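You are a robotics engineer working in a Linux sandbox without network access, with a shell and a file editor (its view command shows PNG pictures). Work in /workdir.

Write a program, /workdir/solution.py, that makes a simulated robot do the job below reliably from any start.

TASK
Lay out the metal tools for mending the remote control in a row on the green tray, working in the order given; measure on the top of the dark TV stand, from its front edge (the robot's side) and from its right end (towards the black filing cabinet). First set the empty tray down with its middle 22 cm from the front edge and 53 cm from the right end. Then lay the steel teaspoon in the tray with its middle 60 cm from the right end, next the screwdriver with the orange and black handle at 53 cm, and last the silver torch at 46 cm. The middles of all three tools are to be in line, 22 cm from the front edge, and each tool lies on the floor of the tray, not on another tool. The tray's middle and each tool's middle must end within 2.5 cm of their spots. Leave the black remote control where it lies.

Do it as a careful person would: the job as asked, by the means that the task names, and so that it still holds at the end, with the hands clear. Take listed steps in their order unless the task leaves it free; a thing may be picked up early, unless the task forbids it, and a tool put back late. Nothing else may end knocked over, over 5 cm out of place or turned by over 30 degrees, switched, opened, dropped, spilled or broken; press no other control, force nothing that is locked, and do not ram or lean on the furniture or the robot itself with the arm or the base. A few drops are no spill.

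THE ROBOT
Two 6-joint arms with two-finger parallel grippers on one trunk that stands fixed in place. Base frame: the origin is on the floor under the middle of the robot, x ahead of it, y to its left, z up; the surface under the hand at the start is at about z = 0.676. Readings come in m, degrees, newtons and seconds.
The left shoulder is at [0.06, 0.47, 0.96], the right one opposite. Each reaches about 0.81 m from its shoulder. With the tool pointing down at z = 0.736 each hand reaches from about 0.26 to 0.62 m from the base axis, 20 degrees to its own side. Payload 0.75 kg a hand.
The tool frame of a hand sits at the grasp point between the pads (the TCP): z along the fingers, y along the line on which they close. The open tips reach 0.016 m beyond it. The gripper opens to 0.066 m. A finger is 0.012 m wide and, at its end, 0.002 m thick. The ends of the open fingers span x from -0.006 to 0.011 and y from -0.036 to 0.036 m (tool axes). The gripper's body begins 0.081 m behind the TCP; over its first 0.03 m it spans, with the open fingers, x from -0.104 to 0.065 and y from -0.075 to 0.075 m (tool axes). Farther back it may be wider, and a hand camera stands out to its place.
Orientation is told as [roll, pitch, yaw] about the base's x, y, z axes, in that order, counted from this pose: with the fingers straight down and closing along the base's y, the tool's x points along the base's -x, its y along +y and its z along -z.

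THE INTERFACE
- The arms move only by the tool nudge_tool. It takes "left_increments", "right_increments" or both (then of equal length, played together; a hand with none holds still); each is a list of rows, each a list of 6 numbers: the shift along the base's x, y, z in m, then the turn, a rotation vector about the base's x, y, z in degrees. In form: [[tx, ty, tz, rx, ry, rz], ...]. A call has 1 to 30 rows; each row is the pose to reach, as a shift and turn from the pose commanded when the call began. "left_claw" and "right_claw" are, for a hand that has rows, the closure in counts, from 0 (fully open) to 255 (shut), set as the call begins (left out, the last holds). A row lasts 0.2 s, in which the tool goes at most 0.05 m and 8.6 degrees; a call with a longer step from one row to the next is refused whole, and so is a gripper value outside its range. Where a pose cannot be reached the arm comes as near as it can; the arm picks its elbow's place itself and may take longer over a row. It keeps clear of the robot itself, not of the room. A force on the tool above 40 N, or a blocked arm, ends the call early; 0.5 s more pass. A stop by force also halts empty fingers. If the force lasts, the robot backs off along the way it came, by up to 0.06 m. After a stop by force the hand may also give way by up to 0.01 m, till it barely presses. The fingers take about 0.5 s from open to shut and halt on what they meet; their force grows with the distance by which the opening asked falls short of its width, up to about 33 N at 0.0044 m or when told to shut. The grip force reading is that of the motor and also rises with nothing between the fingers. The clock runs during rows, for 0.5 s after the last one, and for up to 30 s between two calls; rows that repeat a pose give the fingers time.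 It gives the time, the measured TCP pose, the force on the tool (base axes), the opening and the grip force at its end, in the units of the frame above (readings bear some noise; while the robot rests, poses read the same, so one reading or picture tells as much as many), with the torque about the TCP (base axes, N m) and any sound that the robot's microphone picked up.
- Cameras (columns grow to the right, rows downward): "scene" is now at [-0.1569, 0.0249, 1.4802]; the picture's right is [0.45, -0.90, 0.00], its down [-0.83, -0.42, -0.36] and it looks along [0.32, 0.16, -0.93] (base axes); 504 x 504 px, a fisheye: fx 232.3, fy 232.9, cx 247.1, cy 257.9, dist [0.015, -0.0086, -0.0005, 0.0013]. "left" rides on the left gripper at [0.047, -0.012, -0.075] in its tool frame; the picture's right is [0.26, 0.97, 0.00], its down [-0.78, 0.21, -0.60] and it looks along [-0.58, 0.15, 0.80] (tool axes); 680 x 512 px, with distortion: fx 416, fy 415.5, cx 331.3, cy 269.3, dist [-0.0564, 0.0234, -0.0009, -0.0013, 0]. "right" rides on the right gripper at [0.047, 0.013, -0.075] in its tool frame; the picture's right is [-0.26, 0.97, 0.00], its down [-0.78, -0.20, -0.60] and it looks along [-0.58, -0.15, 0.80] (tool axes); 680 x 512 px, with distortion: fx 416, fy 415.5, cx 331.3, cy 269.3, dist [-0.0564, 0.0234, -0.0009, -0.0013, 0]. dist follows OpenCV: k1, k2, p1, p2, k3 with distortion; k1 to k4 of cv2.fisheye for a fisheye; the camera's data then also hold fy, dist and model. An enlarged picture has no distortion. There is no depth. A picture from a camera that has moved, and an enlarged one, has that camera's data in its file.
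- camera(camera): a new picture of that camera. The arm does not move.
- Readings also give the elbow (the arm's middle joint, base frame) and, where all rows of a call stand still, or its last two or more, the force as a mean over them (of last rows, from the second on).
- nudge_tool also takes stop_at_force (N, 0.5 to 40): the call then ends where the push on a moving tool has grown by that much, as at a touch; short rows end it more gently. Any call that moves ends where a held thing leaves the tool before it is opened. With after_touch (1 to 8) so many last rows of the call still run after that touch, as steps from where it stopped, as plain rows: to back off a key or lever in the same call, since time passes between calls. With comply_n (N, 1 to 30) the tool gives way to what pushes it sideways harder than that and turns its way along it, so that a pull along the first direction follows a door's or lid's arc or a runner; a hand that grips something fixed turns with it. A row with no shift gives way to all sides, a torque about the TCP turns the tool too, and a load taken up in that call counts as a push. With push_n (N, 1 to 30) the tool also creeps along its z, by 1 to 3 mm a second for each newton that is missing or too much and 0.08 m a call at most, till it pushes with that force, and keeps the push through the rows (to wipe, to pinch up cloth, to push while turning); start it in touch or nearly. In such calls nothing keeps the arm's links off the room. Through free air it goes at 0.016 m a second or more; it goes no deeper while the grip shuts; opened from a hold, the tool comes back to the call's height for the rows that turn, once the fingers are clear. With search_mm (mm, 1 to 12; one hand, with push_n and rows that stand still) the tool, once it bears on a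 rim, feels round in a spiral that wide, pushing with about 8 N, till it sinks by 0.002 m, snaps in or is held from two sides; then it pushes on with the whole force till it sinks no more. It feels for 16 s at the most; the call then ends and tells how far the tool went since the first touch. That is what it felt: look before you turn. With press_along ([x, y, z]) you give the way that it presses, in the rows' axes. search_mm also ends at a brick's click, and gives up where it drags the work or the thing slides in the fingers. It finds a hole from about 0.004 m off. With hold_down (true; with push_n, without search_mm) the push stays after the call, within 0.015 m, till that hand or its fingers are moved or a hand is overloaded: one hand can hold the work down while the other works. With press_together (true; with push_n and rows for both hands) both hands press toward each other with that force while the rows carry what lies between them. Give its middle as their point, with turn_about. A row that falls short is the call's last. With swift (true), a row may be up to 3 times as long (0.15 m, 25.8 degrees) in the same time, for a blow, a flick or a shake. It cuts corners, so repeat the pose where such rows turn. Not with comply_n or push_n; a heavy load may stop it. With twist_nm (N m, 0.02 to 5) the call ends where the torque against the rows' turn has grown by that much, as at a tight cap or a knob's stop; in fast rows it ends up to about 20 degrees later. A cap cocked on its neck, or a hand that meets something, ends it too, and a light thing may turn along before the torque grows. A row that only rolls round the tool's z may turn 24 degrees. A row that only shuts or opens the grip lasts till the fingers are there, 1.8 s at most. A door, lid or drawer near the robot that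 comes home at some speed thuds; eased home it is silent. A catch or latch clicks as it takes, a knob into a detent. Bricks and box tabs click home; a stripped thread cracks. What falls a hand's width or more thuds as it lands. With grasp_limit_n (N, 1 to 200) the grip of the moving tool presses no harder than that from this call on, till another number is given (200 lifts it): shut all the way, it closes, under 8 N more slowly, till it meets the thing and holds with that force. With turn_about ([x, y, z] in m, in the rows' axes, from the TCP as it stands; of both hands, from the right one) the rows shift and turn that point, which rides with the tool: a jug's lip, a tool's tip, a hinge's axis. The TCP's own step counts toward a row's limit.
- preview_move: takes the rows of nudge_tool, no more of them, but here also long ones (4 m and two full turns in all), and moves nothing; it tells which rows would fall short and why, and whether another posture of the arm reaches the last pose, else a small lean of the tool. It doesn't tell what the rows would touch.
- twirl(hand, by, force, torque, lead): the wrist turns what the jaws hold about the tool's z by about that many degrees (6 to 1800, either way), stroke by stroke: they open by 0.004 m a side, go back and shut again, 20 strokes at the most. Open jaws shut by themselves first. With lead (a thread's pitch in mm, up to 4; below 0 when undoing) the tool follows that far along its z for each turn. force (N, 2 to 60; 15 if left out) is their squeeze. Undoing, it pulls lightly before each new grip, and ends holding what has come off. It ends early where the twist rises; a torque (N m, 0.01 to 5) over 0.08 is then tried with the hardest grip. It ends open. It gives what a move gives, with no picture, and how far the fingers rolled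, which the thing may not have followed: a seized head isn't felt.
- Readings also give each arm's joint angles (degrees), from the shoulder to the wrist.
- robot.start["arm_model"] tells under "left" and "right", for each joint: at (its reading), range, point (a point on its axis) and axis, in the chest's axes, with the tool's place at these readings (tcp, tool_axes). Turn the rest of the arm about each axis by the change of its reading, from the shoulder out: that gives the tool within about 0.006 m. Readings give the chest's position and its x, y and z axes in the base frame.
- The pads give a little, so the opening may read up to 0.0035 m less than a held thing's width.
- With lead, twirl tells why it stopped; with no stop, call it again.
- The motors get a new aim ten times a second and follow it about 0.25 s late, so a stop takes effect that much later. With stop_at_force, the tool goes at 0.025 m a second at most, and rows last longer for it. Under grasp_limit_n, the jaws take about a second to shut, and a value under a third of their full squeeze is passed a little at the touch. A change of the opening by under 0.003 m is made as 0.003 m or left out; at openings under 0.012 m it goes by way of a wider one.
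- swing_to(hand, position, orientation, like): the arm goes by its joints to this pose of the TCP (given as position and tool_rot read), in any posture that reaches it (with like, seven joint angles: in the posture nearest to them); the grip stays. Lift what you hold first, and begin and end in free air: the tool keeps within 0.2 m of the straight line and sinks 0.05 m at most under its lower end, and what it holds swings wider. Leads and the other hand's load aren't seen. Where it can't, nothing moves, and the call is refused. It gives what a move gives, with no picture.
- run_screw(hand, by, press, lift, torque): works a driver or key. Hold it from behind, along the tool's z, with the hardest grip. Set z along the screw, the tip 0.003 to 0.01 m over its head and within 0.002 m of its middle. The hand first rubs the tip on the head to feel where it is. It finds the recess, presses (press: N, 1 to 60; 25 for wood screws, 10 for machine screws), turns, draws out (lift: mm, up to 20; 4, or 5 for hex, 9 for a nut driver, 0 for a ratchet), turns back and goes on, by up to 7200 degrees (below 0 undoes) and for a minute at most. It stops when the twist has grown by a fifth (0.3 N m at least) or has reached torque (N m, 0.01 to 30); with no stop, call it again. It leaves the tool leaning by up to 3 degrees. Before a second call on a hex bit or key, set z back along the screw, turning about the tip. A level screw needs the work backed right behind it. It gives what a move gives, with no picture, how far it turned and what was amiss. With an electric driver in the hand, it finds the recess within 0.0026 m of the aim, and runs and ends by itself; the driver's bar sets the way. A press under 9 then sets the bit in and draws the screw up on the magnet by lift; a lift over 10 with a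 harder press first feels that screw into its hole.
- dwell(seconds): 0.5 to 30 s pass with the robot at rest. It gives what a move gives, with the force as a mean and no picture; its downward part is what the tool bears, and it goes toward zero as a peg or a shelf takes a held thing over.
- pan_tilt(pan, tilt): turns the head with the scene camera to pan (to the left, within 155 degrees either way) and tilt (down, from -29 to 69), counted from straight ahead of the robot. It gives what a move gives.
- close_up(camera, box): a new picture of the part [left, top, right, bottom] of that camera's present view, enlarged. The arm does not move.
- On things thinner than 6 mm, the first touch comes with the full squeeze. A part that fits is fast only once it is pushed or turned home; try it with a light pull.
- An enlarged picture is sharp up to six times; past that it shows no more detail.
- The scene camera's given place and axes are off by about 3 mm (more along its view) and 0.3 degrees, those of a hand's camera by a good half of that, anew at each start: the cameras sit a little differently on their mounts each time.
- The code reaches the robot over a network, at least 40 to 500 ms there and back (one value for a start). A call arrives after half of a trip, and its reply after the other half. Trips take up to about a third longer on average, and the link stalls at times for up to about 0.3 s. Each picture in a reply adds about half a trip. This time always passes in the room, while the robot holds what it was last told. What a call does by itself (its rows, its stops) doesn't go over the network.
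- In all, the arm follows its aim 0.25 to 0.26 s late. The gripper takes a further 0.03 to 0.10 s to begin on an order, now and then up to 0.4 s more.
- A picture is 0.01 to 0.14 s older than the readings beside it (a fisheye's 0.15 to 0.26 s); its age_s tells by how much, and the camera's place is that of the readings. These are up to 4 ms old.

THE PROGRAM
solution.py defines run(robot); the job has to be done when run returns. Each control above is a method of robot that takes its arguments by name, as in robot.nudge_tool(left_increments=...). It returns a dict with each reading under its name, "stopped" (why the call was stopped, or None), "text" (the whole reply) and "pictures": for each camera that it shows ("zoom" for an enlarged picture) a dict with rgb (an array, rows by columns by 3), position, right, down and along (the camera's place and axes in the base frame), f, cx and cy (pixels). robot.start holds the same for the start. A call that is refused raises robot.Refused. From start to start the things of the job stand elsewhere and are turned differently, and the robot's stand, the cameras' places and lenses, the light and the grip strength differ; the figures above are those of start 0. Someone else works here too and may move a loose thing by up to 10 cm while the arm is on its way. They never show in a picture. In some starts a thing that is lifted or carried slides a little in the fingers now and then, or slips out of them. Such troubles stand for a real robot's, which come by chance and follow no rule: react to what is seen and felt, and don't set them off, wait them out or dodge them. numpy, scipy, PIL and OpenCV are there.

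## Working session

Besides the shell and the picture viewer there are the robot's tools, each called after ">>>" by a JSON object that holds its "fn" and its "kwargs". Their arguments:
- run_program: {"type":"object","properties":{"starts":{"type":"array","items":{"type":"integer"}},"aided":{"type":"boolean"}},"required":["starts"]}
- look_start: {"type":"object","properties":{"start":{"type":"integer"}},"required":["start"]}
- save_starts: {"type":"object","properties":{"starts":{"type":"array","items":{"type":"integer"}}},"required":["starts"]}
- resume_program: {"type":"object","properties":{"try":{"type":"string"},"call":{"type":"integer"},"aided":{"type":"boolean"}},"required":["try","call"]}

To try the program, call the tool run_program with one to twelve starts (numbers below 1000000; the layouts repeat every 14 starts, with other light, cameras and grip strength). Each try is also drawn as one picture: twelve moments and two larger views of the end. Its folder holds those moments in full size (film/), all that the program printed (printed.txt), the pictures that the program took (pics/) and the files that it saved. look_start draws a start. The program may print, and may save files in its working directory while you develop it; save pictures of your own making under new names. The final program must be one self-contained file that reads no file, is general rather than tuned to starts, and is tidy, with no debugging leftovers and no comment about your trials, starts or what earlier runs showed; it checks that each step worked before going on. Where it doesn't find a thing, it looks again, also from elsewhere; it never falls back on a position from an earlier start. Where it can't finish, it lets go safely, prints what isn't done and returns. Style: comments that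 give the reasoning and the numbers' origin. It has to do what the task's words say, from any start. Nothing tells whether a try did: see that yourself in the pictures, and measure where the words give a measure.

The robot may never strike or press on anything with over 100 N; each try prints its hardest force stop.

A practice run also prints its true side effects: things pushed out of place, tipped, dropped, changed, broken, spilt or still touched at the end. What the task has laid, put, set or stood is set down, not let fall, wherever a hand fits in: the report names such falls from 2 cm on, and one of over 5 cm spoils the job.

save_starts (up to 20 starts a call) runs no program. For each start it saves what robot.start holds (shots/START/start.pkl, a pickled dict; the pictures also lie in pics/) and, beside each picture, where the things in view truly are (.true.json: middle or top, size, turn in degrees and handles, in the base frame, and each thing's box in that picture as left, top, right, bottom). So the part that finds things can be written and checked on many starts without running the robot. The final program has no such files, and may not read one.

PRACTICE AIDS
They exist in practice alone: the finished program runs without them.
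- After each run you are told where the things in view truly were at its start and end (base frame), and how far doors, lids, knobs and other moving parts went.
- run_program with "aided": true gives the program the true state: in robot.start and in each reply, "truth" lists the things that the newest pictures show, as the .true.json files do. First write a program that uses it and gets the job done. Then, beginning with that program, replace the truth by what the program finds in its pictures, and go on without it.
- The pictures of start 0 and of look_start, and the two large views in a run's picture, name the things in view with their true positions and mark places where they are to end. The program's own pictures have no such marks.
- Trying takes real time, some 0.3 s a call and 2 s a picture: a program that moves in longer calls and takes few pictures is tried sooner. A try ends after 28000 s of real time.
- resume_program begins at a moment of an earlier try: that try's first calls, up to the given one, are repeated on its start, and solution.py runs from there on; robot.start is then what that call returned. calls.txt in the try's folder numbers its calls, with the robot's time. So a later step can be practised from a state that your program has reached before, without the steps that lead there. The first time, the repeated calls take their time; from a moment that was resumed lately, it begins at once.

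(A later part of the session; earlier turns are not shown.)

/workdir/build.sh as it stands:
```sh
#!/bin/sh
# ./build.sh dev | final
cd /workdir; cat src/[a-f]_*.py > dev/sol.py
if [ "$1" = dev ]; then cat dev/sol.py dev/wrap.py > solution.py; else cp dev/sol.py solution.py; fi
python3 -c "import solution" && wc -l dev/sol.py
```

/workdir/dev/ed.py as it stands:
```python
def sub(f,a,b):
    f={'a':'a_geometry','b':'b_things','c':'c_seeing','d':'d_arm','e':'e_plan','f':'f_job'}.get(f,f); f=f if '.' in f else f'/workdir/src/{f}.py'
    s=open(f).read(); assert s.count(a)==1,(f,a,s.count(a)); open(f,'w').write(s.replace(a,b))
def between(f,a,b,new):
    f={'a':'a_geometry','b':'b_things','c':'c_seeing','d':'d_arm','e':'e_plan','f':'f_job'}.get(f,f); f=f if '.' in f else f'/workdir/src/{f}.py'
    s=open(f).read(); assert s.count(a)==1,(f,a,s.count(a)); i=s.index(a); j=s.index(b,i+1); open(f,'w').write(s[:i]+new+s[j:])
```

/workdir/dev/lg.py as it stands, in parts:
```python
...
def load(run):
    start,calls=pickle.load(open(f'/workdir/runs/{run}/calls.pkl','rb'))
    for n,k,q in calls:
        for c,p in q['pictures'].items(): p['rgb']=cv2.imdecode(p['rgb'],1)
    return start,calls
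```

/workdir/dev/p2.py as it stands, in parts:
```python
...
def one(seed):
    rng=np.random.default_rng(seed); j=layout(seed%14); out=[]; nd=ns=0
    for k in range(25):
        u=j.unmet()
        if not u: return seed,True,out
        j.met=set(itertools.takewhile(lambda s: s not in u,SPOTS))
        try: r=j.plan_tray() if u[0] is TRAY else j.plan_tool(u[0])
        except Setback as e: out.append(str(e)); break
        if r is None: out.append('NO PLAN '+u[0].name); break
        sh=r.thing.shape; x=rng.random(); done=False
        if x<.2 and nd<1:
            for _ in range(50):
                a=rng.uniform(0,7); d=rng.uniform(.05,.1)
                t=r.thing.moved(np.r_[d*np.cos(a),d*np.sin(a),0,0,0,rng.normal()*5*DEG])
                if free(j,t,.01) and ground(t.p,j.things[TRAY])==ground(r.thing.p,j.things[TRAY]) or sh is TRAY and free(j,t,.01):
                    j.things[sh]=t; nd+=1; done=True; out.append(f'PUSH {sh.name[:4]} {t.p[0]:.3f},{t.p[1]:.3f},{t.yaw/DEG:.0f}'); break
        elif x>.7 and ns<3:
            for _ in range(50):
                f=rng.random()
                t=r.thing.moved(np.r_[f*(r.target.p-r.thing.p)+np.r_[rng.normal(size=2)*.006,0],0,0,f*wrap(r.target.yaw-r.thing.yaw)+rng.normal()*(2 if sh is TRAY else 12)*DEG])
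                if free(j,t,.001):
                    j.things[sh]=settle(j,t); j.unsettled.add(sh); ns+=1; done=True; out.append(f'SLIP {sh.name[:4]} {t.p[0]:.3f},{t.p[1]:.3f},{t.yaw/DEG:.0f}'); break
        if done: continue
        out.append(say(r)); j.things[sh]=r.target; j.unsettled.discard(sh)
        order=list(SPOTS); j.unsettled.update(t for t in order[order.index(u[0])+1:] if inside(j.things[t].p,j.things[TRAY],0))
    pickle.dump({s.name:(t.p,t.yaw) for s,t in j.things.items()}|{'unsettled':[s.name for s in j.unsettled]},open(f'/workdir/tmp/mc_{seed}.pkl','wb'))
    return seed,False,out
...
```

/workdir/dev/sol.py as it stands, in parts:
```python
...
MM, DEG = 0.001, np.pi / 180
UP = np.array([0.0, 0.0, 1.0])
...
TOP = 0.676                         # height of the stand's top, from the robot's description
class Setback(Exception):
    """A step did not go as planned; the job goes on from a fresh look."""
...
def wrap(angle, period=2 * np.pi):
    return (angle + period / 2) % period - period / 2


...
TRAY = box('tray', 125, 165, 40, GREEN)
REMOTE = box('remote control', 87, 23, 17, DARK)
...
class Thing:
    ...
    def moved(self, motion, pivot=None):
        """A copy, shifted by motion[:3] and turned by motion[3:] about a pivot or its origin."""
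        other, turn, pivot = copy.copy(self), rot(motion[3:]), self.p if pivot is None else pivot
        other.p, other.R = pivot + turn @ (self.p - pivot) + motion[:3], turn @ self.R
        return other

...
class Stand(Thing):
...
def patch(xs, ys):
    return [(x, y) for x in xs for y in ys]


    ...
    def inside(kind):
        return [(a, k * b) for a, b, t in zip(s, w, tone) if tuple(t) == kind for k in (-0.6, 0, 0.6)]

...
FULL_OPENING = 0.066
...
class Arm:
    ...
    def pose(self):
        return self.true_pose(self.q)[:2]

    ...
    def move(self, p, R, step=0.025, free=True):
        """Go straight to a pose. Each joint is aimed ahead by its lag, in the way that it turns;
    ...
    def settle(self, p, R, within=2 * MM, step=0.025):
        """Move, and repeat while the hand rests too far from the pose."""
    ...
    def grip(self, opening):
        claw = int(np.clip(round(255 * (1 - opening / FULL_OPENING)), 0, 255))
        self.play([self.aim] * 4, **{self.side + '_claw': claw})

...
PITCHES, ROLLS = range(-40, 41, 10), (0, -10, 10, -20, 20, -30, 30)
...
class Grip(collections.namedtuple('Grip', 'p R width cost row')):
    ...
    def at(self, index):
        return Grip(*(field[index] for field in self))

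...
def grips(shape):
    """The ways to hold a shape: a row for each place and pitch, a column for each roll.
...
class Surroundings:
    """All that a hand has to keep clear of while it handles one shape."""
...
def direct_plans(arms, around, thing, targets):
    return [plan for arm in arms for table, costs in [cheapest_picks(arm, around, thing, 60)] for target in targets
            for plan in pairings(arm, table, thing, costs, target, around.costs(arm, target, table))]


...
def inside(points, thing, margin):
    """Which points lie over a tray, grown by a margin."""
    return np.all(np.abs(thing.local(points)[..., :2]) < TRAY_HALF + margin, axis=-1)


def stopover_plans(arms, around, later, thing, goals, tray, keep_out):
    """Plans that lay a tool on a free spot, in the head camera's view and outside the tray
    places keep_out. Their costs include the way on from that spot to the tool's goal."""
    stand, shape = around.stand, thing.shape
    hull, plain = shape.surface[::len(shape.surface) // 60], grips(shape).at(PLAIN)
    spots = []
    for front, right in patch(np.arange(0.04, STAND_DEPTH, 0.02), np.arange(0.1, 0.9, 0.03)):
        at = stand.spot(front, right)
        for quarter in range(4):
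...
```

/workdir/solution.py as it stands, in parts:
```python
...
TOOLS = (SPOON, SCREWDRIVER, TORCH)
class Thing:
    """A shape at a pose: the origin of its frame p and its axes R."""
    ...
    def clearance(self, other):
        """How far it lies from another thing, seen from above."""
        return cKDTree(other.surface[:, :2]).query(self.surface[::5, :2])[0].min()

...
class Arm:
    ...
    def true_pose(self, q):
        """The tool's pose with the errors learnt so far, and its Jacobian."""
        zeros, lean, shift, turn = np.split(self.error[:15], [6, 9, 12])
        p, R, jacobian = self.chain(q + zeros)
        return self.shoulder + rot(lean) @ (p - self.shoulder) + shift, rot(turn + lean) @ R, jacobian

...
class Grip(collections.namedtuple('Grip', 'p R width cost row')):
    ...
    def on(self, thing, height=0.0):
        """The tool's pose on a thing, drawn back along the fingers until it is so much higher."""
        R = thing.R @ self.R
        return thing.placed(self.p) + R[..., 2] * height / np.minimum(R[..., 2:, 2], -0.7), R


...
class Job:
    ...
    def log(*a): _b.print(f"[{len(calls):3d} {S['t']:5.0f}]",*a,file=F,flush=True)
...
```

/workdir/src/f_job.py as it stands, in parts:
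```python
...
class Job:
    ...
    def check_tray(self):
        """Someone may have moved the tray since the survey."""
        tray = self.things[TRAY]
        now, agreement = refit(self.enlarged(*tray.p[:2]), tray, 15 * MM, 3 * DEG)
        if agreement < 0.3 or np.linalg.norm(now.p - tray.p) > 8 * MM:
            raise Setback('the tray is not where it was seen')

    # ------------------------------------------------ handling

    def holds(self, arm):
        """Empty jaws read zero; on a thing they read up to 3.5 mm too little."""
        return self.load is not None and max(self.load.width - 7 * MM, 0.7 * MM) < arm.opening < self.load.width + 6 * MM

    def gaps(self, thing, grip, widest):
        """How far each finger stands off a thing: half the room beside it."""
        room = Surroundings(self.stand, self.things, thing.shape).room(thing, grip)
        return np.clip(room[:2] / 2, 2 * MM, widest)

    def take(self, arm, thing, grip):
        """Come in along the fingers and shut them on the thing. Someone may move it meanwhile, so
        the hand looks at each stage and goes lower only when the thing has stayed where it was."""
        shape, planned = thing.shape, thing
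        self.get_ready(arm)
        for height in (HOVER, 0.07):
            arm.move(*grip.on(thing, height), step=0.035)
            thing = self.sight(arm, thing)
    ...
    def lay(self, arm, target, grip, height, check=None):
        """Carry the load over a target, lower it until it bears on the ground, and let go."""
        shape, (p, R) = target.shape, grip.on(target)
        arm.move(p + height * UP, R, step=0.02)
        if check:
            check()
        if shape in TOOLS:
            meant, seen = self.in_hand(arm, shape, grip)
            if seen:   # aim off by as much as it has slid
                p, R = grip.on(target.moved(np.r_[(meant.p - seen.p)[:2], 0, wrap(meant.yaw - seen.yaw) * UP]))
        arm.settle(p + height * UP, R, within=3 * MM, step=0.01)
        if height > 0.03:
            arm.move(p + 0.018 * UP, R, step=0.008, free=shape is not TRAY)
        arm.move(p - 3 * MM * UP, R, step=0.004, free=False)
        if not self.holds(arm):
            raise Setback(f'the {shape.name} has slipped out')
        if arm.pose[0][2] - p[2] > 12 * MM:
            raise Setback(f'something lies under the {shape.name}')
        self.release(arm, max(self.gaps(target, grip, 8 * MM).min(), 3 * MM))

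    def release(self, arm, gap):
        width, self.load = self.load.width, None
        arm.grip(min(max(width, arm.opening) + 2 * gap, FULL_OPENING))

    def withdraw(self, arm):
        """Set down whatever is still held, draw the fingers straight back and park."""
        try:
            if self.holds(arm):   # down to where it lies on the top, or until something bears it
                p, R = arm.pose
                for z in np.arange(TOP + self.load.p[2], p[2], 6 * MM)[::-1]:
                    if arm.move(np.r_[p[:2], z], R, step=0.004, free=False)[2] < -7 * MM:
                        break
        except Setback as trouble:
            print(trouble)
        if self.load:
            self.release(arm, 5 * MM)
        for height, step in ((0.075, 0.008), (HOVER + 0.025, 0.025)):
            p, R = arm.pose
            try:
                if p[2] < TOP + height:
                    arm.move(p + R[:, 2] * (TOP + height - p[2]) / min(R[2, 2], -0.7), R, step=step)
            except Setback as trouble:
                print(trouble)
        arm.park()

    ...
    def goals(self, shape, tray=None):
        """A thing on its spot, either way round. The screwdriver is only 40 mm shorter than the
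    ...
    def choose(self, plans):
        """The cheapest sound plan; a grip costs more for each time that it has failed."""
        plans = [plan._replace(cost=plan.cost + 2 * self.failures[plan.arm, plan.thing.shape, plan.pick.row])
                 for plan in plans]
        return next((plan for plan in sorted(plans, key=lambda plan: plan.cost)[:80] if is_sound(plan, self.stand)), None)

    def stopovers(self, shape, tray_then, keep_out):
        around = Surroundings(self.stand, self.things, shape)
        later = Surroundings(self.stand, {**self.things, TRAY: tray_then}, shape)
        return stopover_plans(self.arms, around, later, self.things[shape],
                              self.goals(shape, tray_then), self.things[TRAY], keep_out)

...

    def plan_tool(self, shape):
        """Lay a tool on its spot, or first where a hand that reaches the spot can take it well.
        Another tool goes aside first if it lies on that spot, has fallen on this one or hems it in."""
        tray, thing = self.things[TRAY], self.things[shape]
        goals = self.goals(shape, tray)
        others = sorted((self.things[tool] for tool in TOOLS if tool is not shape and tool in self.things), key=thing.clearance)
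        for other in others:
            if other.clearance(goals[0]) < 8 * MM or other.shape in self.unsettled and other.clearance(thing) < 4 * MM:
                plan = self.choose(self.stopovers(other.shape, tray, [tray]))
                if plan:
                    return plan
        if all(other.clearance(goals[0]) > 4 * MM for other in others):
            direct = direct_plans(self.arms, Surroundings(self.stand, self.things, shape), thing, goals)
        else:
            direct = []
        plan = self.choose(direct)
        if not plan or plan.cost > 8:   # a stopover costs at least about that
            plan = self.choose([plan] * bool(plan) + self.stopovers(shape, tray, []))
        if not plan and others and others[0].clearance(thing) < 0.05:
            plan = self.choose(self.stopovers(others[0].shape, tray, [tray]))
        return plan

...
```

View /workdir/runs/016_start11/film.png

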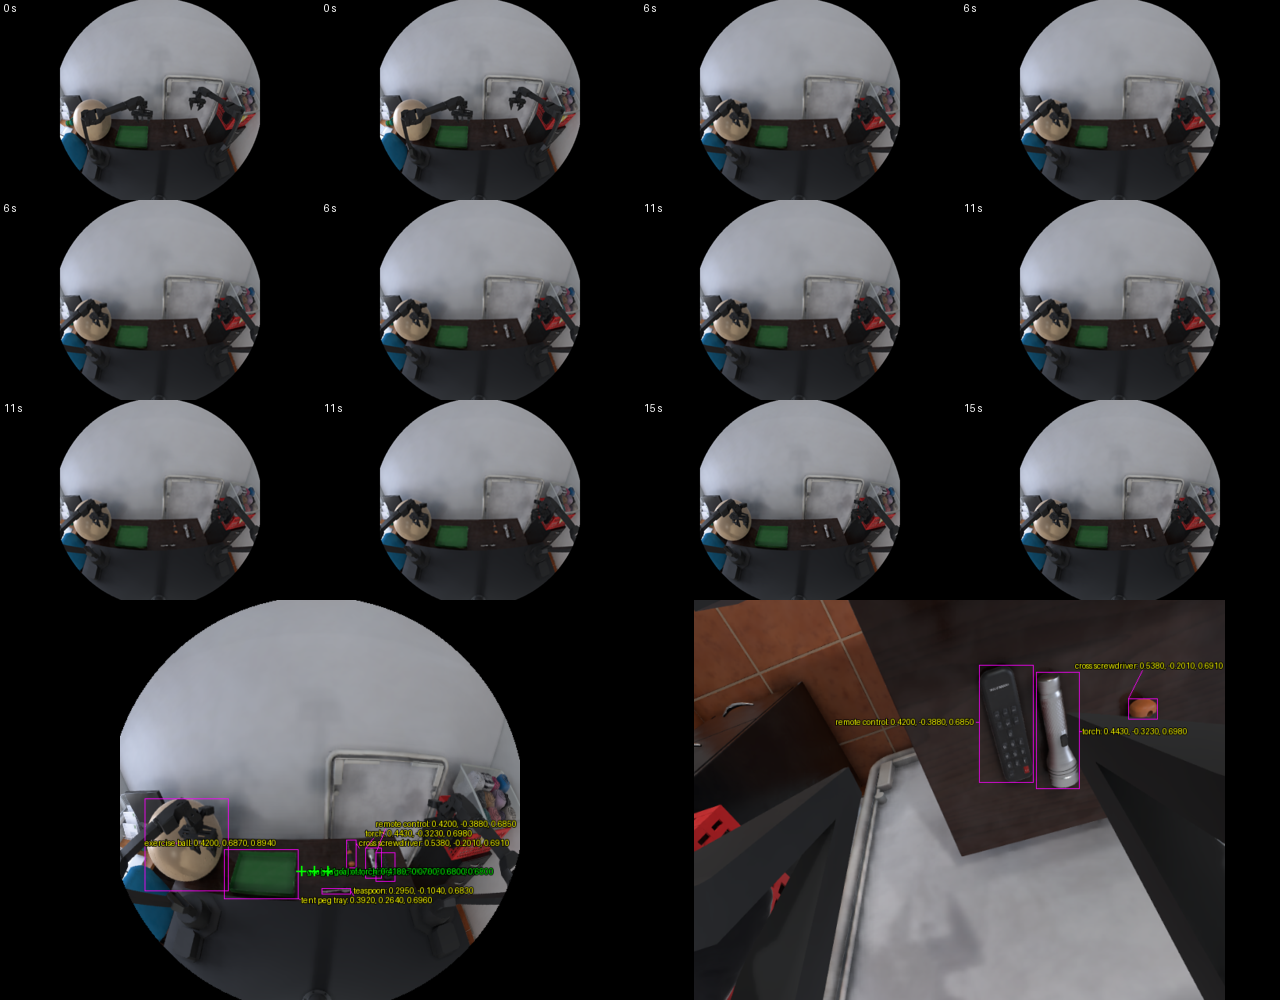

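```bash
cd /workdir && python3 - <<'E'
import sys; sys.path.insert(0,'dev')
from ed import *
between('f',"        arm.settle(p + height * UP, R, within=3 * MM, step=0.01)","    def withdraw(self, arm):",'''        arm.settle(p + height * UP, R, within=3 * MM, step=0.01)
        if height > 0.04:
            arm.move(p + 0.026 * UP, R, step=0.008)
        self.lower(arm, p, R)
        if not self.holds(arm):
            raise Setback(f'the {shape.name} has slipped out')
        if arm.pose[0][2] - p[2] > 22 * MM:   # more than it can have slid between the pads
            raise Setback(f'something lies under the {shape.name}')
        self.release(arm, max(self.gaps(target, grip, 8 * MM).min(), 3 * MM))

    def lower(self, arm, p, R):
        """Go down to just below p in short steps, until the load keeps the hand above its aim.
        The force reading is no help here: it is mostly friction."""
        for above in np.arange(-2 * MM, arm.pose[0][2] - p[2] - 4 * MM, 7 * MM)[::-1]:
            if arm.move(p + above * UP, R, step=0.004, free=False)[2] < -5 * MM:
                return

    def release(self, arm, gap):
        """Stop pressing first, or the hand would drop to the ground as it opens."""
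        width, self.load = self.load.width, None
        try:
            arm.move(*arm.pose, free=False)
        finally:
            arm.grip(min(max(width, arm.opening) + 2 * gap, FULL_OPENING))

''')
between('f',"            if self.holds(arm):   # down to where it lies on the top","        for height, step in ((0.075",'''            if self.holds(arm):
                p, R = arm.pose
                self.lower(arm, np.r_[p[:2], TOP + self.load.p[2]], R)
        except Setback as trouble:
            print(trouble)
        if self.load:
            self.release(arm, 5 * MM)
''')
between('f',"        tray = self.things[TRAY]\n        turn = wrap(self.stand.yaw - tray.yaw, np.pi)","    def plan_tool(self, shape):",'''        tray = self.things[TRAY]
        motion = np.r_[self.goals(TRAY)[0].p - tray.p, wrap(self.stand.yaw - tray.yaw, np.pi) * UP]
        way = [tray.moved(t * motion) for t in np.linspace(0, 1, 8)]
        outside = [thing for thing in self.things.values() if not inside(thing.surface, tray, 5 * MM).all()]
        for thing in outside:
            shape, in_way = thing.shape, sweeps(tray, motion, thing)
            if shape is REMOTE:
                if in_way:
                    raise Setback('the remote control lies in the way of the tray')
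                continue
            upright = grips(shape).at((PITCHES.index(0), 0))
            room = Surroundings(self.stand, {TRAY: way[-1]}, shape).room(thing, upright).min()
            if in_way or (room < 16 * MM and inside(thing.surface, way[-1], 0.05).any()):
                plan = self.choose(self.stopovers(shape, way[-1], way))
                if plan or in_way:
                    return plan
        around = Surroundings(self.stand, self.things, TRAY)
        plan = self.choose(direct_plans(self.arms, around, tray, way[-1:]))
        if not plan or plan.cost > 12:
            plan = self.choose([plan] * bool(plan) + tray_stopover_plans(self.arms, around, tray, motion, outside))
        return plan

''')
sub('e',"def stopover_plans(arms, around, later, thing, goals, tray, keep_out):",'''def sweeps(tray, motion, thing):
    """Whether the tray comes too near a thing as it moves. The remote cannot be put aside for a
    mere margin, as it has to stay where it is."""
    margin = 0 if thing.shape is REMOTE else 8 * MM
    return any(inside(thing.surface, tray.moved(t * motion), margin).any() for t in np.linspace(0, 1, 8)[1:])


def tray_stopover_plans(arms, around, tray, motion, others):
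    """Plans that take the tray part of the way, to where another grip serves for the rest."""
    plans = []
    for part, outward in patch((0.25, 0.5, 0.75), (0, 0.02, 0.04, 0.06)):
        leg = part * motion + [outward, 0, 0, 0, 0, 0]
        spot = tray.moved(leg)
        if around.stand.margin(spot.surface).min() > 0 and not any(sweeps(tray, leg, thing) for thing in others):
            onward = min([plan.cost for plan in direct_plans(arms, around, spot, [tray.moved(motion)])] + [60])
            plans += [plan._replace(cost=plan.cost + onward + 8 - part) for plan in direct_plans(arms, around, tray, [spot])]
    return plans


def stopover_plans(arms, around, later, thing, goals, tray, keep_out):''')
E
./build.sh dev; export OMP_NUM_THREADS=1; wc -l tmp/mc1.txt; grep False tmp/mc1.txt | cut -c1-900
```

```text
1336 dev/sol.py
74 tmp/mc1.txt
16 2 False 4 r:scre c9 g0+p-10 r0,0 ->0.52,-0.17,0 | l:teas c10 g0+p-20 r0,0 ->0.58,0.40,90 | PUSH tray 0.348,0.333,-2 | NO PLAN tray
39 11 False 4 r:scre c6 g0+p-10 r0,0 ->0.52,-0.25,0 | l:teas c15 g0-p20 r0,0 ->0.58,0.35,90 | PUSH tray 0.349,0.330,2 | NO PLAN tray
58 2 False 5 r:scre c9 g0+p-10 r0,0 ->0.52,-0.17,0 | SLIP teas 0.356,0.037,-136 | l:teas c8 g0+p0 r0,0 ->0.58,0.37,-90 | PUSH tray 0.379,0.373,-4 | NO PLAN tray
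```

```bash
cd /workdir && pkill -f p2.py; python3 - <<'E'
import sys; sys.path.insert(0,'dev')
from ed import *
sub('/workdir/dev/p2.py',"out=[]; nd=ns=0\n","""out=[]; nd=ns=0
    e=np.r_[rng.normal(size=2)*.006,0,0,0,0]; j.stand=j.stand.moved(e); j.things={s:t.moved(e) for s,t in j.things.items()}
""")
E
cat > dev/sab.py <<'E'

# ======== sabotage: let go in mid-carry, preferably over the rim or another thing ========
def _sabotage(robot,S,log,hook):
    rng=np.random.default_rng(int(abs(robot.start['left_position'][0]*1e4+robot.start['right_position'][1]*1e6)+SALT)); n=[0]
    old=Job.lay
    def lay(job,arm,target,grip,height,check=None):
        if target.shape in TOOLS and n[0]<3 and rng.random()<.55:
            p0,R0=arm.pose; p1,R1=grip.on(target); p1=p1+height*UP
            route=arm.route(arm.q,p1,R1,0.01); cand=[]
            for q in route:
                p,R,_=arm.true_pose(q); t=Thing(target.shape,p,0); t.R=R@grip.R.T; t.p=p-t.R@grip.p
                i=inside(t.surface,job.things[TRAY],0)
                bad=(i.any() and not i.all()) or any(t.clearance(o)<.002 for o in job.things.values() if o.shape in TOOLS and o.shape is not target.shape)
                cand.append(5 if bad else 1)
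            k=rng.choice(len(route),p=np.array(cand)/sum(cand)); n[0]+=1
            arm.move(*arm.true_pose(route[k])[:2],step=0.02); log('SABOTAGE',target.shape.name,k,len(route),cand[k])
            arm.grip(grip.width+0.012); job.load=None
            raise Setback('SABOTAGE')
        return old(job,arm,target,grip,height,check)
    Job.lay=lay
E
./build.sh dev; echo "SALT=1" >> solution.py; cat dev/sab.py >> solution.py
export OMP_NUM_THREADS=1; NP=1 nohup python3 dev/p2.py 0 200 > tmp/mc2.txt 2>&1 &
```

```text
1336 dev/sol.py
```

>>> {"fn": "run_program", "kwargs": {"starts": [25,4,0,1,3,5,7,8,9,10], "aided": true}}

```text
start 25: the program ran to its end; ended at 1072 s after 538 calls; force stops 0; side effects: teaspoon was let fall 5 cm into its place; picture: runs/017_start25/film.png
truly, at the start (base frame, m): tent peg tray middle [0.392, 0.264, 0.696], turned 0.0 degrees; tv stand top top [0.423, -0.021, 0.676], turned -90.0 degrees; teaspoon middle [0.295, -0.104, 0.683], turned -90.0 degrees; cross screwdriver middle [0.538, -0.201, 0.691], turned 0.0 degrees; torch middle [0.443, -0.323, 0.698], turned 0.0 degrees; remote control middle [0.42, -0.388, 0.685], turned -90.0 degrees
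truly, at the end (base frame, m): tent peg tray middle [0.392, 0.264, 0.696], turned 0.0 degrees; tv stand top top [0.423, -0.021, 0.676], turned -90.0 degrees; teaspoon middle [0.556, 0.203, 0.684], turned 63.0 degrees; cross screwdriver middle [0.516, -0.242, 0.691], turned 1.0 degrees; torch middle [0.443, -0.323, 0.698], turned 0.0 degrees; exercise ball middle [0.42, 0.687, 0.894], turned -90.0 degrees; remote control middle [0.42, -0.388, 0.685], turned -90.0 degrees
: teaspoon to x 0.570, y 0.330
the teaspoon lies otherwise than it seemed
left hand: teaspoon to x 0.570, y 0.330
the fingers did not get the teaspoon
left hand: teaspoon to x 0.570, y 0.270
the teaspoon lies otherwise than it seemed
left hand: teaspoon to x 0.570, y 0.300
the fingers did not get the teaspoon
left hand: teaspoon to x 0.571, y 0.330
the teaspoon lies otherwise than it seemed
left hand: teaspoon to x 0.570, y 0.240
the teaspoon lies otherwise than it seemed
left hand: teaspoon to x 0.570, y 0.300
the fingers met something above the teaspoon
left hand: teaspoon to x 0.570, y 0.300
the teaspoon lies otherwise than it seemed
left hand: teaspoon to x 0.570, y 0.330
the teaspoon lies otherwise than it seemed
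left hand: teaspoon to x 0.570, y 0.330
the fingers did not get the teaspoon
left hand: teaspoon to x 0.570, y 0.330
the teaspoon lies otherwise than it seemed
left hand: teaspoon to x 0.571, y 0.360
the teaspoon lies otherwise than it seemed
left hand: teaspoon to x 0.570, y 0.330
the fingers did not get the teaspoon
left hand: teaspoon to x 0.570, y 0.330
the teaspoon lies otherwise than it seemed
left hand: teaspoon to x 0.571, y 0.360
the fingers did not get the teaspoon
left hand: teaspoon to x 0.571, y 0.330
the teaspoon lies otherwise than it seemed
left hand: teaspoon to x 0.570, y 0.240
the teaspoon lies otherwise than it seemed
left hand: teaspoon to x 0.570, y 0.300
the fingers did not get the teaspoon
left hand: teaspoon to x 0.570, y 0.300
the teaspoon lies otherwise than it seemed
left hand: teaspoon to x 0.570, y 0.300
the fingers met something above the teaspoon
left hand: teaspoon to x 0.571, y 0.360
the teaspoon lies otherwise than it seemed
left hand: teaspoon to x 0.571, y 0.330
the fingers did not get the teaspoon
left hand: teaspoon to x 0.571, y 0.330
the teaspoon lies otherwise than it seemed
left hand: teaspoon to x 0.571, y 0.360
the fingers did not get the teaspoon
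left hand: teaspoon to x 0.570, y 0.270
the teaspoon lies otherwise than it seemed
left hand: teaspoon to x 0.570, y 0.300
the fingers did not get the teaspoon
left hand: teaspoon to x 0.571, y 0.330
the teaspoon lies otherwise than it seemed
left hand: teaspoon to x 0.571, y 0.330
the teaspoon lies otherwise than it seemed
left hand: teaspoon to x 0.571, y 0.330
the fingers did not get the teaspoon
Not done: the tray is not laid on its spot, the teaspoon is not laid on its spot, the screwdriver is not laid on its spot, the torch is not laid on its spot.

start 4: the program ran to its end; ended at 441 s after 269 calls; force stops 0; side effects: none; picture: runs/017_start4/film.png
truly, at the start (base frame, m): tent peg tray middle [0.457, 0.28, 0.696], turned 0.0 degrees; tv stand top top [0.473, -0.021, 0.676], turned -90.0 degrees; teaspoon middle [0.345, -0.154, 0.683], turned -90.0 degrees; cross screwdriver middle [0.608, -0.193, 0.691], turned 0.0 degrees; torch middle [0.498, -0.325, 0.698], turned 0.0 degrees; remote control middle [0.515, -0.44, 0.685], turned -90.0 degrees
truly, at the end (base frame, m): tent peg tray middle [0.469, 0.001, 0.696], turned 1.0 degrees; tv stand top top [0.473, -0.021, 0.676], turned -90.0 degrees; teaspoon middle [0.473, 0.071, 0.687], turned 1.0 degrees; cross screwdriver middle [0.473, 0.006, 0.695], turned 0.0 degrees; torch middle [0.472, -0.061, 0.702], turned 1.0 degrees; exercise ball middle [0.47, 0.687, 0.894], turned -90.0 degrees; remote control middle [0.515, -0.44, 0.685], turned -90.0 degrees
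right hand: screwdriver to x 0.566, y -0.246
the screwdriver is not where it was seen
right hand: screwdriver to x 0.306, y -0.365
SABOTAGE
right hand: screwdriver to x 0.567, y -0.246
SABOTAGE
right hand: teaspoon to x 0.288, y -0.035
SABOTAGE
right hand: teaspoon to x 0.288, y -0.035
left hand: tray to x 0.468, y 0.004
left hand: teaspoon to x 0.467, y 0.074
right hand: screwdriver to x 0.467, y 0.004
right hand: torch to x 0.468, y -0.066
Done: tray 2 mm off, teaspoon 3 mm off, screwdriver 4 mm off, torch 7 mm off.

start 0: the program ran to its end; ended at 494 s after 283 calls; force stops 0; side effects: none; picture: runs/017_start0/film.png
truly, at the start (base frame, m): tent peg tray middle [0.494, 0.187, 0.696], turned 0.0 degrees; tv stand top top [0.523, 0.079, 0.676], turned -90.0 degrees; teaspoon middle [0.315, -0.016, 0.683], turned -90.0 degrees; cross screwdriver middle [0.593, -0.123, 0.691], turned 0.0 degrees; torch middle [0.476, -0.205, 0.698], turned 0.0 degrees; remote control middle [0.52, -0.301, 0.685], turned -90.0 degrees
truly, at the end (base frame, m): tent peg tray middle [0.525, 0.097, 0.696], turned 0.0 degrees; tv stand top top [0.523, 0.079, 0.676], turned -90.0 degrees; teaspoon middle [0.533, 0.171, 0.687], turned -1.0 degrees; cross screwdriver middle [0.523, 0.103, 0.688], turned 0.0 degrees; torch middle [0.52, 0.028, 0.702], turned 2.0 degrees
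left hand: tray to x 0.519, y 0.101
left hand: teaspoon to x 0.521, y 0.171
right hand: screwdriver to x 0.359, y 0.091
left hand: screwdriver to x 0.521, y 0.101
SABOTAGE
left hand: screwdriver to x 0.521, y 0.101
right hand: torch to x 0.339, y -0.059
SABOTAGE
right hand: torch to x 0.339, y -0.059
left hand: torch to x 0.522, y 0.031
SABOTAGE
left hand: torch to x 0.522, y 0.031
Done: tray 8 mm off, teaspoon 12 mm off, screwdriver 4 mm off, torch 3 mm off.

start 1: the program ran to its end; ended at 1364 s after 626 calls; force stops 0; side effects: spoon was dropped, not set down; teaspoon was let fall 64 cm into its place; picture: runs/017_start1/film.png
truly, at the start (base frame, m): tent peg tray middle [0.438, 0.2, 0.696], turned 0.0 degrees; tv stand top top [0.473, -0.021, 0.676], turned -90.0 degrees; teaspoon middle [0.31, -0.227, 0.683], turned -90.0 degrees; cross screwdriver middle [0.582, -0.271, 0.691], turned 0.0 degrees; torch middle [0.449, -0.358, 0.698], turned 0.0 degrees; remote control middle [0.47, -0.51, 0.685], turned -90.0 degrees
truly, at the end (base frame, m): tent peg tray middle [0.471, -0.002, 0.696], turned 1.0 degrees; tv stand top top [0.473, -0.021, 0.676], turned -90.0 degrees; teaspoon middle [0.206, -0.015, 0.053], turned -74.0 degrees; cross screwdriver middle [0.582, -0.271, 0.691], turned 0.0 degrees; torch middle [0.449, -0.358, 0.698], turned 0.0 degrees; exercise ball middle [0.47, 0.687, 0.894], turned -90.0 degrees; remote control middle [0.47, -0.51, 0.685], turned -90.0 degrees
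left hand: tray to x 0.478, y 0.002
right hand: teaspoon to x 0.298, y -0.038
the teaspoon has moved
right hand: teaspoon to x 0.297, y -0.009
SABOTAGE
right hand: teaspoon to x 0.297, y -0.009
SABOTAGE
right hand: teaspoon to x 0.298, y -0.039
the teaspoon lies otherwise than it seemed
right hand: teaspoon to x 0.298, y -0.009
the fingers did not get the teaspoon
right hand: teaspoon to x 0.298, y -0.009
the teaspoon lies otherwise than it seemed
right hand: teaspoon to x 0.298, y -0.009
the teaspoon lies otherwise than it seemed
right hand: teaspoon to x 0.298, y -0.009
SABOTAGE
left hand: teaspoon to x 0.477, y 0.072
the teaspoon is not where it was seen
left hand: teaspoon to x 0.477, y 0.072
the teaspoon is not where it was seen
the teaspoon is not to be seen
left hand: teaspoon to x 0.478, y 0.072
the teaspoon is not where it was seen
left hand: teaspoon to x 0.477, y 0.072
the teaspoon is not where it was seen
the teaspoon is not to be seen
left hand: teaspoon to x 0.477, y 0.072
the teaspoon is not where it was seen
left hand: teaspoon to x 0.477, y 0.072
the teaspoon is not where it was seen
left hand: teaspoon to x 0.477, y 0.072
the teaspoon is not where it was seen
the teaspoon is not to be seen
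Not done: the teaspoon is not laid on its spot, the screwdriver is not laid on its spot, the torch is not laid on its spot.

start 3: the program ran to its end; ended at 521 s after 294 calls; force stops 0; side effects: none; picture: runs/017_start3/film.png
truly, at the start (base frame, m): tent peg tray middle [0.56, 0.136, 0.696], turned 0.0 degrees; tv stand top top [0.523, -0.021, 0.676], turned -90.0 degrees; teaspoon middle [0.336, -0.27, 0.683], turned -90.0 degrees; cross screwdriver middle [0.524, -0.31, 0.691], turned 0.0 degrees; torch middle [0.531, -0.376, 0.698], turned 0.0 degrees; remote control middle [0.482, -0.44, 0.685], turned -90.0 degrees
truly, at the end (base frame, m): tent peg tray middle [0.521, 0.005, 0.696], turned -1.0 degrees; tv stand top top [0.523, -0.021, 0.676], turned -90.0 degrees; teaspoon middle [0.523, 0.069, 0.687], turned -4.0 degrees; cross screwdriver middle [0.522, 0.005, 0.692], turned -5.0 degrees; torch middle [0.525, -0.071, 0.702], turned 0.0 degrees; remote control middle [0.482, -0.44, 0.685], turned -90.0 degrees; exercise ball middle [0.52, 0.687, 0.894], turned -90.0 degrees
left hand: tray to x 0.521, y 0.008
right hand: teaspoon to x 0.340, y -0.060
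SABOTAGE
right hand: teaspoon to x 0.341, y -0.030
left hand: teaspoon to x 0.522, y 0.078
the left arm stopped: stopped in row 7 (left hand): the held thing left the tool; the commanded pose is now the measured one
left hand: teaspoon to x 0.522, y 0.078
right hand: screwdriver to x 0.522, y 0.008
SABOTAGE
right hand: screwdriver to x 0.522, y 0.008
the right arm stopped: stopped in row 7 (right hand): the held thing left the tool; the commanded pose is now the measured one
right hand: screwdriver to x 0.357, y -0.390
SABOTAGE
right hand: screwdriver to x 0.522, y 0.008
right hand: torch to x 0.521, y -0.062
Done: tray 1 mm off, teaspoon 6 mm off, screwdriver 4 mm off, torch 8 mm off.

start 5: the program ran to its end; ended at 632 s after 358 calls; force stops 0; side effects: none; picture: runs/017_start5/film.png
truly, at the start (base frame, m): tent peg tray middle [0.386, 0.122, 0.696], turned 0.0 degrees; tv stand top top [0.423, -0.021, 0.676], turned -90.0 degrees; teaspoon middle [0.274, -0.218, 0.683], turned -90.0 degrees; cross screwdriver middle [0.424, -0.229, 0.691], turned 0.0 degrees; torch middle [0.392, -0.37, 0.698], turned 0.0 degrees; remote control middle [0.42, -0.495, 0.685], turned -90.0 degrees
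truly, at the end (base frame, m): tent peg tray middle [0.43, 0.012, 0.696], turned -1.0 degrees; tv stand top top [0.423, -0.021, 0.676], turned -90.0 degrees; teaspoon middle [0.429, 0.071, 0.688], turned 180.0 degrees; cross screwdriver middle [0.424, -0.001, 0.695], turned -4.0 degrees; torch middle [0.428, -0.064, 0.702], turned 178.0 degrees; exercise ball middle [0.42, 0.687, 0.894], turned -90.0 degrees; remote control middle [0.42, -0.495, 0.685], turned -90.0 degrees
left hand: tray to x 0.426, y 0.013
right hand: teaspoon to x 0.346, y -0.028
SABOTAGE
right hand: teaspoon to x 0.346, y 0.002
the fingers did not get the teaspoon
right hand: teaspoon to x 0.346, y 0.002
SABOTAGE
right hand: teaspoon to x 0.346, y -0.028
the teaspoon lies otherwise than it seemed
left hand: teaspoon to x 0.425, y 0.083
SABOTAGE
right hand: teaspoon to x 0.346, y 0.002
the tray is not where it was seen
right hand: teaspoon to x 0.366, y 0.002
the tray is not where it was seen
right hand: teaspoon to x 0.365, y 0.032
the teaspoon lies otherwise than it seemed
right hand: teaspoon to x 0.366, y -0.028
left hand: teaspoon to x 0.431, y 0.083
right hand: screwdriver to x 0.431, y 0.013
right hand: torch to x 0.431, y -0.058
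Done: tray 13 mm off, teaspoon 9 mm off, screwdriver 7 mm off, torch 6 mm off.

start 7: the program ran to its end; ended at 600 s after 383 calls; force stops 0; side effects: none; picture: runs/017_start7/film.png
truly, at the start (base frame, m): tent peg tray middle [0.386, 0.149, 0.696], turned 0.0 degrees; tv stand top top [0.423, 0.029, 0.676], turned -90.0 degrees; teaspoon middle [0.297, -0.138, 0.683], turned -90.0 degrees; cross screwdriver middle [0.498, -0.15, 0.691], turned 0.0 degrees; torch middle [0.469, -0.253, 0.698], turned 0.0 degrees; remote control middle [0.42, -0.334, 0.685], turned -90.0 degrees
truly, at the end (base frame, m): tent peg tray middle [0.423, 0.05, 0.696], turned 1.0 degrees; tv stand top top [0.423, 0.029, 0.676], turned -90.0 degrees; teaspoon middle [0.421, 0.113, 0.687], turned -176.0 degrees; cross screwdriver middle [0.422, 0.05, 0.695], turned 1.0 degrees; torch middle [0.422, -0.011, 0.697], turned -1.0 degrees; remote control middle [0.42, -0.334, 0.685], turned -90.0 degrees; exercise ball middle [0.42, 0.737, 0.894], turned -90.0 degrees
right hand: screwdriver to x 0.521, y -0.176
SABOTAGE
left hand: teaspoon to x 0.561, y 0.394
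SABOTAGE
left hand: teaspoon to x 0.541, y 0.364
SABOTAGE
left hand: tray to x 0.421, y 0.044
left hand: teaspoon to x 0.422, y 0.114
right hand: screwdriver to x 0.422, y 0.044
right hand: torch to x 0.422, y -0.026
the right arm stopped: stopped in row 7 (right hand): the held thing left the tool; the commanded pose is now the measured one
right hand: torch to x 0.422, y -0.026
the right arm stopped: stopped in row 7 (right hand): the held thing left the tool; the commanded pose is now the measured one
right hand: torch to x 0.422, y -0.026
the tray is not where it was seen
right hand: tray to x 0.421, y 0.044
left hand: teaspoon to x 0.422, y 0.114
left hand: screwdriver to x 0.422, y 0.044
right hand: torch to x 0.423, y -0.026
Done: tray 3 mm off, teaspoon 7 mm off, screwdriver 1 mm off, torch 7 mm off.

start 8: the program ran to its end; ended at 313 s after 177 calls; force stops 0; side effects: none; picture: runs/017_start8/film.png
truly, at the start (base frame, m): tent peg tray middle [0.504, 0.263, 0.696], turned 0.0 degrees; tv stand top top [0.523, -0.021, 0.676], turned -90.0 degrees; teaspoon middle [0.313, -0.19, 0.683], turned -90.0 degrees; cross screwdriver middle [0.57, -0.233, 0.691], turned 0.0 degrees; torch middle [0.578, -0.3, 0.698], turned 0.0 degrees; remote control middle [0.551, -0.44, 0.685], turned -90.0 degrees
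truly, at the end (base frame, m): tent peg tray middle [0.522, 0.0, 0.696], turned 0.0 degrees; tv stand top top [0.523, -0.021, 0.676], turned -90.0 degrees; teaspoon middle [0.523, 0.07, 0.687], turned -1.0 degrees; cross screwdriver middle [0.522, 0.001, 0.695], turned -1.0 degrees; torch middle [0.519, -0.06, 0.702], turned 0.0 degrees; exercise ball middle [0.52, 0.687, 0.894], turned -90.0 degrees
left hand: tray to x 0.520, y -0.002
right hand: teaspoon to x 0.340, y -0.072
left hand: teaspoon to x 0.521, y 0.068
right hand: screwdriver to x 0.521, y -0.002
right hand: torch to x 0.521, y -0.072
Done: tray 3 mm off, teaspoon 3 mm off, screwdriver 1 mm off, torch 8 mm off.

start 9: the program ran to its end; ended at 650 s after 353 calls; force stops 0; side effects: none; picture: runs/017_start9/film.png
truly, at the start (base frame, m): tent peg tray middle [0.434, 0.173, 0.696], turned 0.0 degrees; tv stand top top [0.473, 0.029, 0.676], turned -90.0 degrees; teaspoon middle [0.361, -0.281, 0.683], turned -90.0 degrees; cross screwdriver middle [0.54, -0.195, 0.691], turned 0.0 degrees; torch middle [0.586, -0.346, 0.698], turned 0.0 degrees; remote control middle [0.47, -0.462, 0.685], turned -90.0 degrees
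truly, at the end (base frame, m): tent peg tray middle [0.474, 0.053, 0.696], turned 0.0 degrees; tv stand top top [0.473, 0.029, 0.676], turned -90.0 degrees; teaspoon middle [0.47, 0.12, 0.687], turned 180.0 degrees; cross screwdriver middle [0.472, 0.06, 0.695], turned 1.0 degrees; torch middle [0.472, -0.009, 0.702], turned 0.0 degrees; remote control middle [0.47, -0.462, 0.685], turned -90.0 degrees
left hand: tray to x 0.471, y 0.053
right hand: teaspoon to x 0.291, y -0.047
the right arm stopped: stopped in row 6 (right hand): the held thing left the tool; the commanded pose is now the measured one
right hand: teaspoon to x 0.291, y -0.017
the right arm stopped: stopped in row 6 (right hand): the held thing left the tool; the commanded pose is now the measured one
right hand: teaspoon to x 0.291, y -0.017
SABOTAGE
right hand: teaspoon to x 0.291, y -0.047
SABOTAGE
right hand: teaspoon to x 0.291, y 0.043
SABOTAGE
right hand: teaspoon to x 0.291, y 0.013
left hand: teaspoon to x 0.474, y 0.123
the left arm stopped: stopped in row 6 (left hand): the held thing left the tool; the commanded pose is now the measured one
left hand: teaspoon to x 0.474, y 0.123
right hand: screwdriver to x 0.474, y 0.053
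right hand: torch to x 0.475, y -0.017
the right arm stopped: stopped in row 7 (right hand): the held thing left the tool; the commanded pose is now the measured one
right hand: torch to x 0.475, y -0.017
Done: tray 6 mm off, teaspoon 5 mm off, screwdriver 8 mm off, torch 8 mm off.

start 10: the program ran to its end; ended at 608 s after 360 calls; force stops 0; side effects: torch was dropped, not set down; torch was let fall 5 cm into its place; picture: runs/017_start10/film.png
truly, at the start (base frame, m): tent peg tray middle [0.486, 0.169, 0.696], turned 0.0 degrees; tv stand top top [0.523, 0.079, 0.676], turned -90.0 degrees; teaspoon middle [0.36, -0.238, 0.683], turned -90.0 degrees; cross screwdriver middle [0.595, -0.104, 0.691], turned 0.0 degrees; torch middle [0.504, -0.276, 0.698], turned 0.0 degrees; remote control middle [0.556, -0.34, 0.685], turned -90.0 degrees
truly, at the end (base frame, m): tent peg tray middle [0.531, 0.095, 0.696], turned 0.0 degrees; tv stand top top [0.523, 0.079, 0.676], turned -90.0 degrees; teaspoon middle [0.528, 0.168, 0.687], turned -178.0 degrees; cross screwdriver middle [0.528, 0.096, 0.695], turned -1.0 degrees; torch middle [0.526, 0.027, 0.702], turned -1.0 degrees
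right hand: screwdriver to x 0.505, y -0.154
left hand: tray to x 0.526, y 0.096
right hand: teaspoon to x 0.346, y -0.003
the teaspoon has moved
right hand: teaspoon to x 0.346, y -0.003
SABOTAGE
left hand: teaspoon to x 0.529, y 0.166
right hand: screwdriver to x 0.365, y -0.093
left hand: screwdriver to x 0.529, y 0.096
left hand: screwdriver to x 0.531, y 0.096
right hand: torch to x 0.346, y -0.033
SABOTAGE
left hand: torch to x 0.531, y 0.026
left hand: torch to x 0.531, y 0.026
SABOTAGE
left hand: torch to x 0.531, y 0.026
Done: tray 11 mm off, teaspoon 4 mm off, screwdriver 8 mm off, torch 8 mm off.
```

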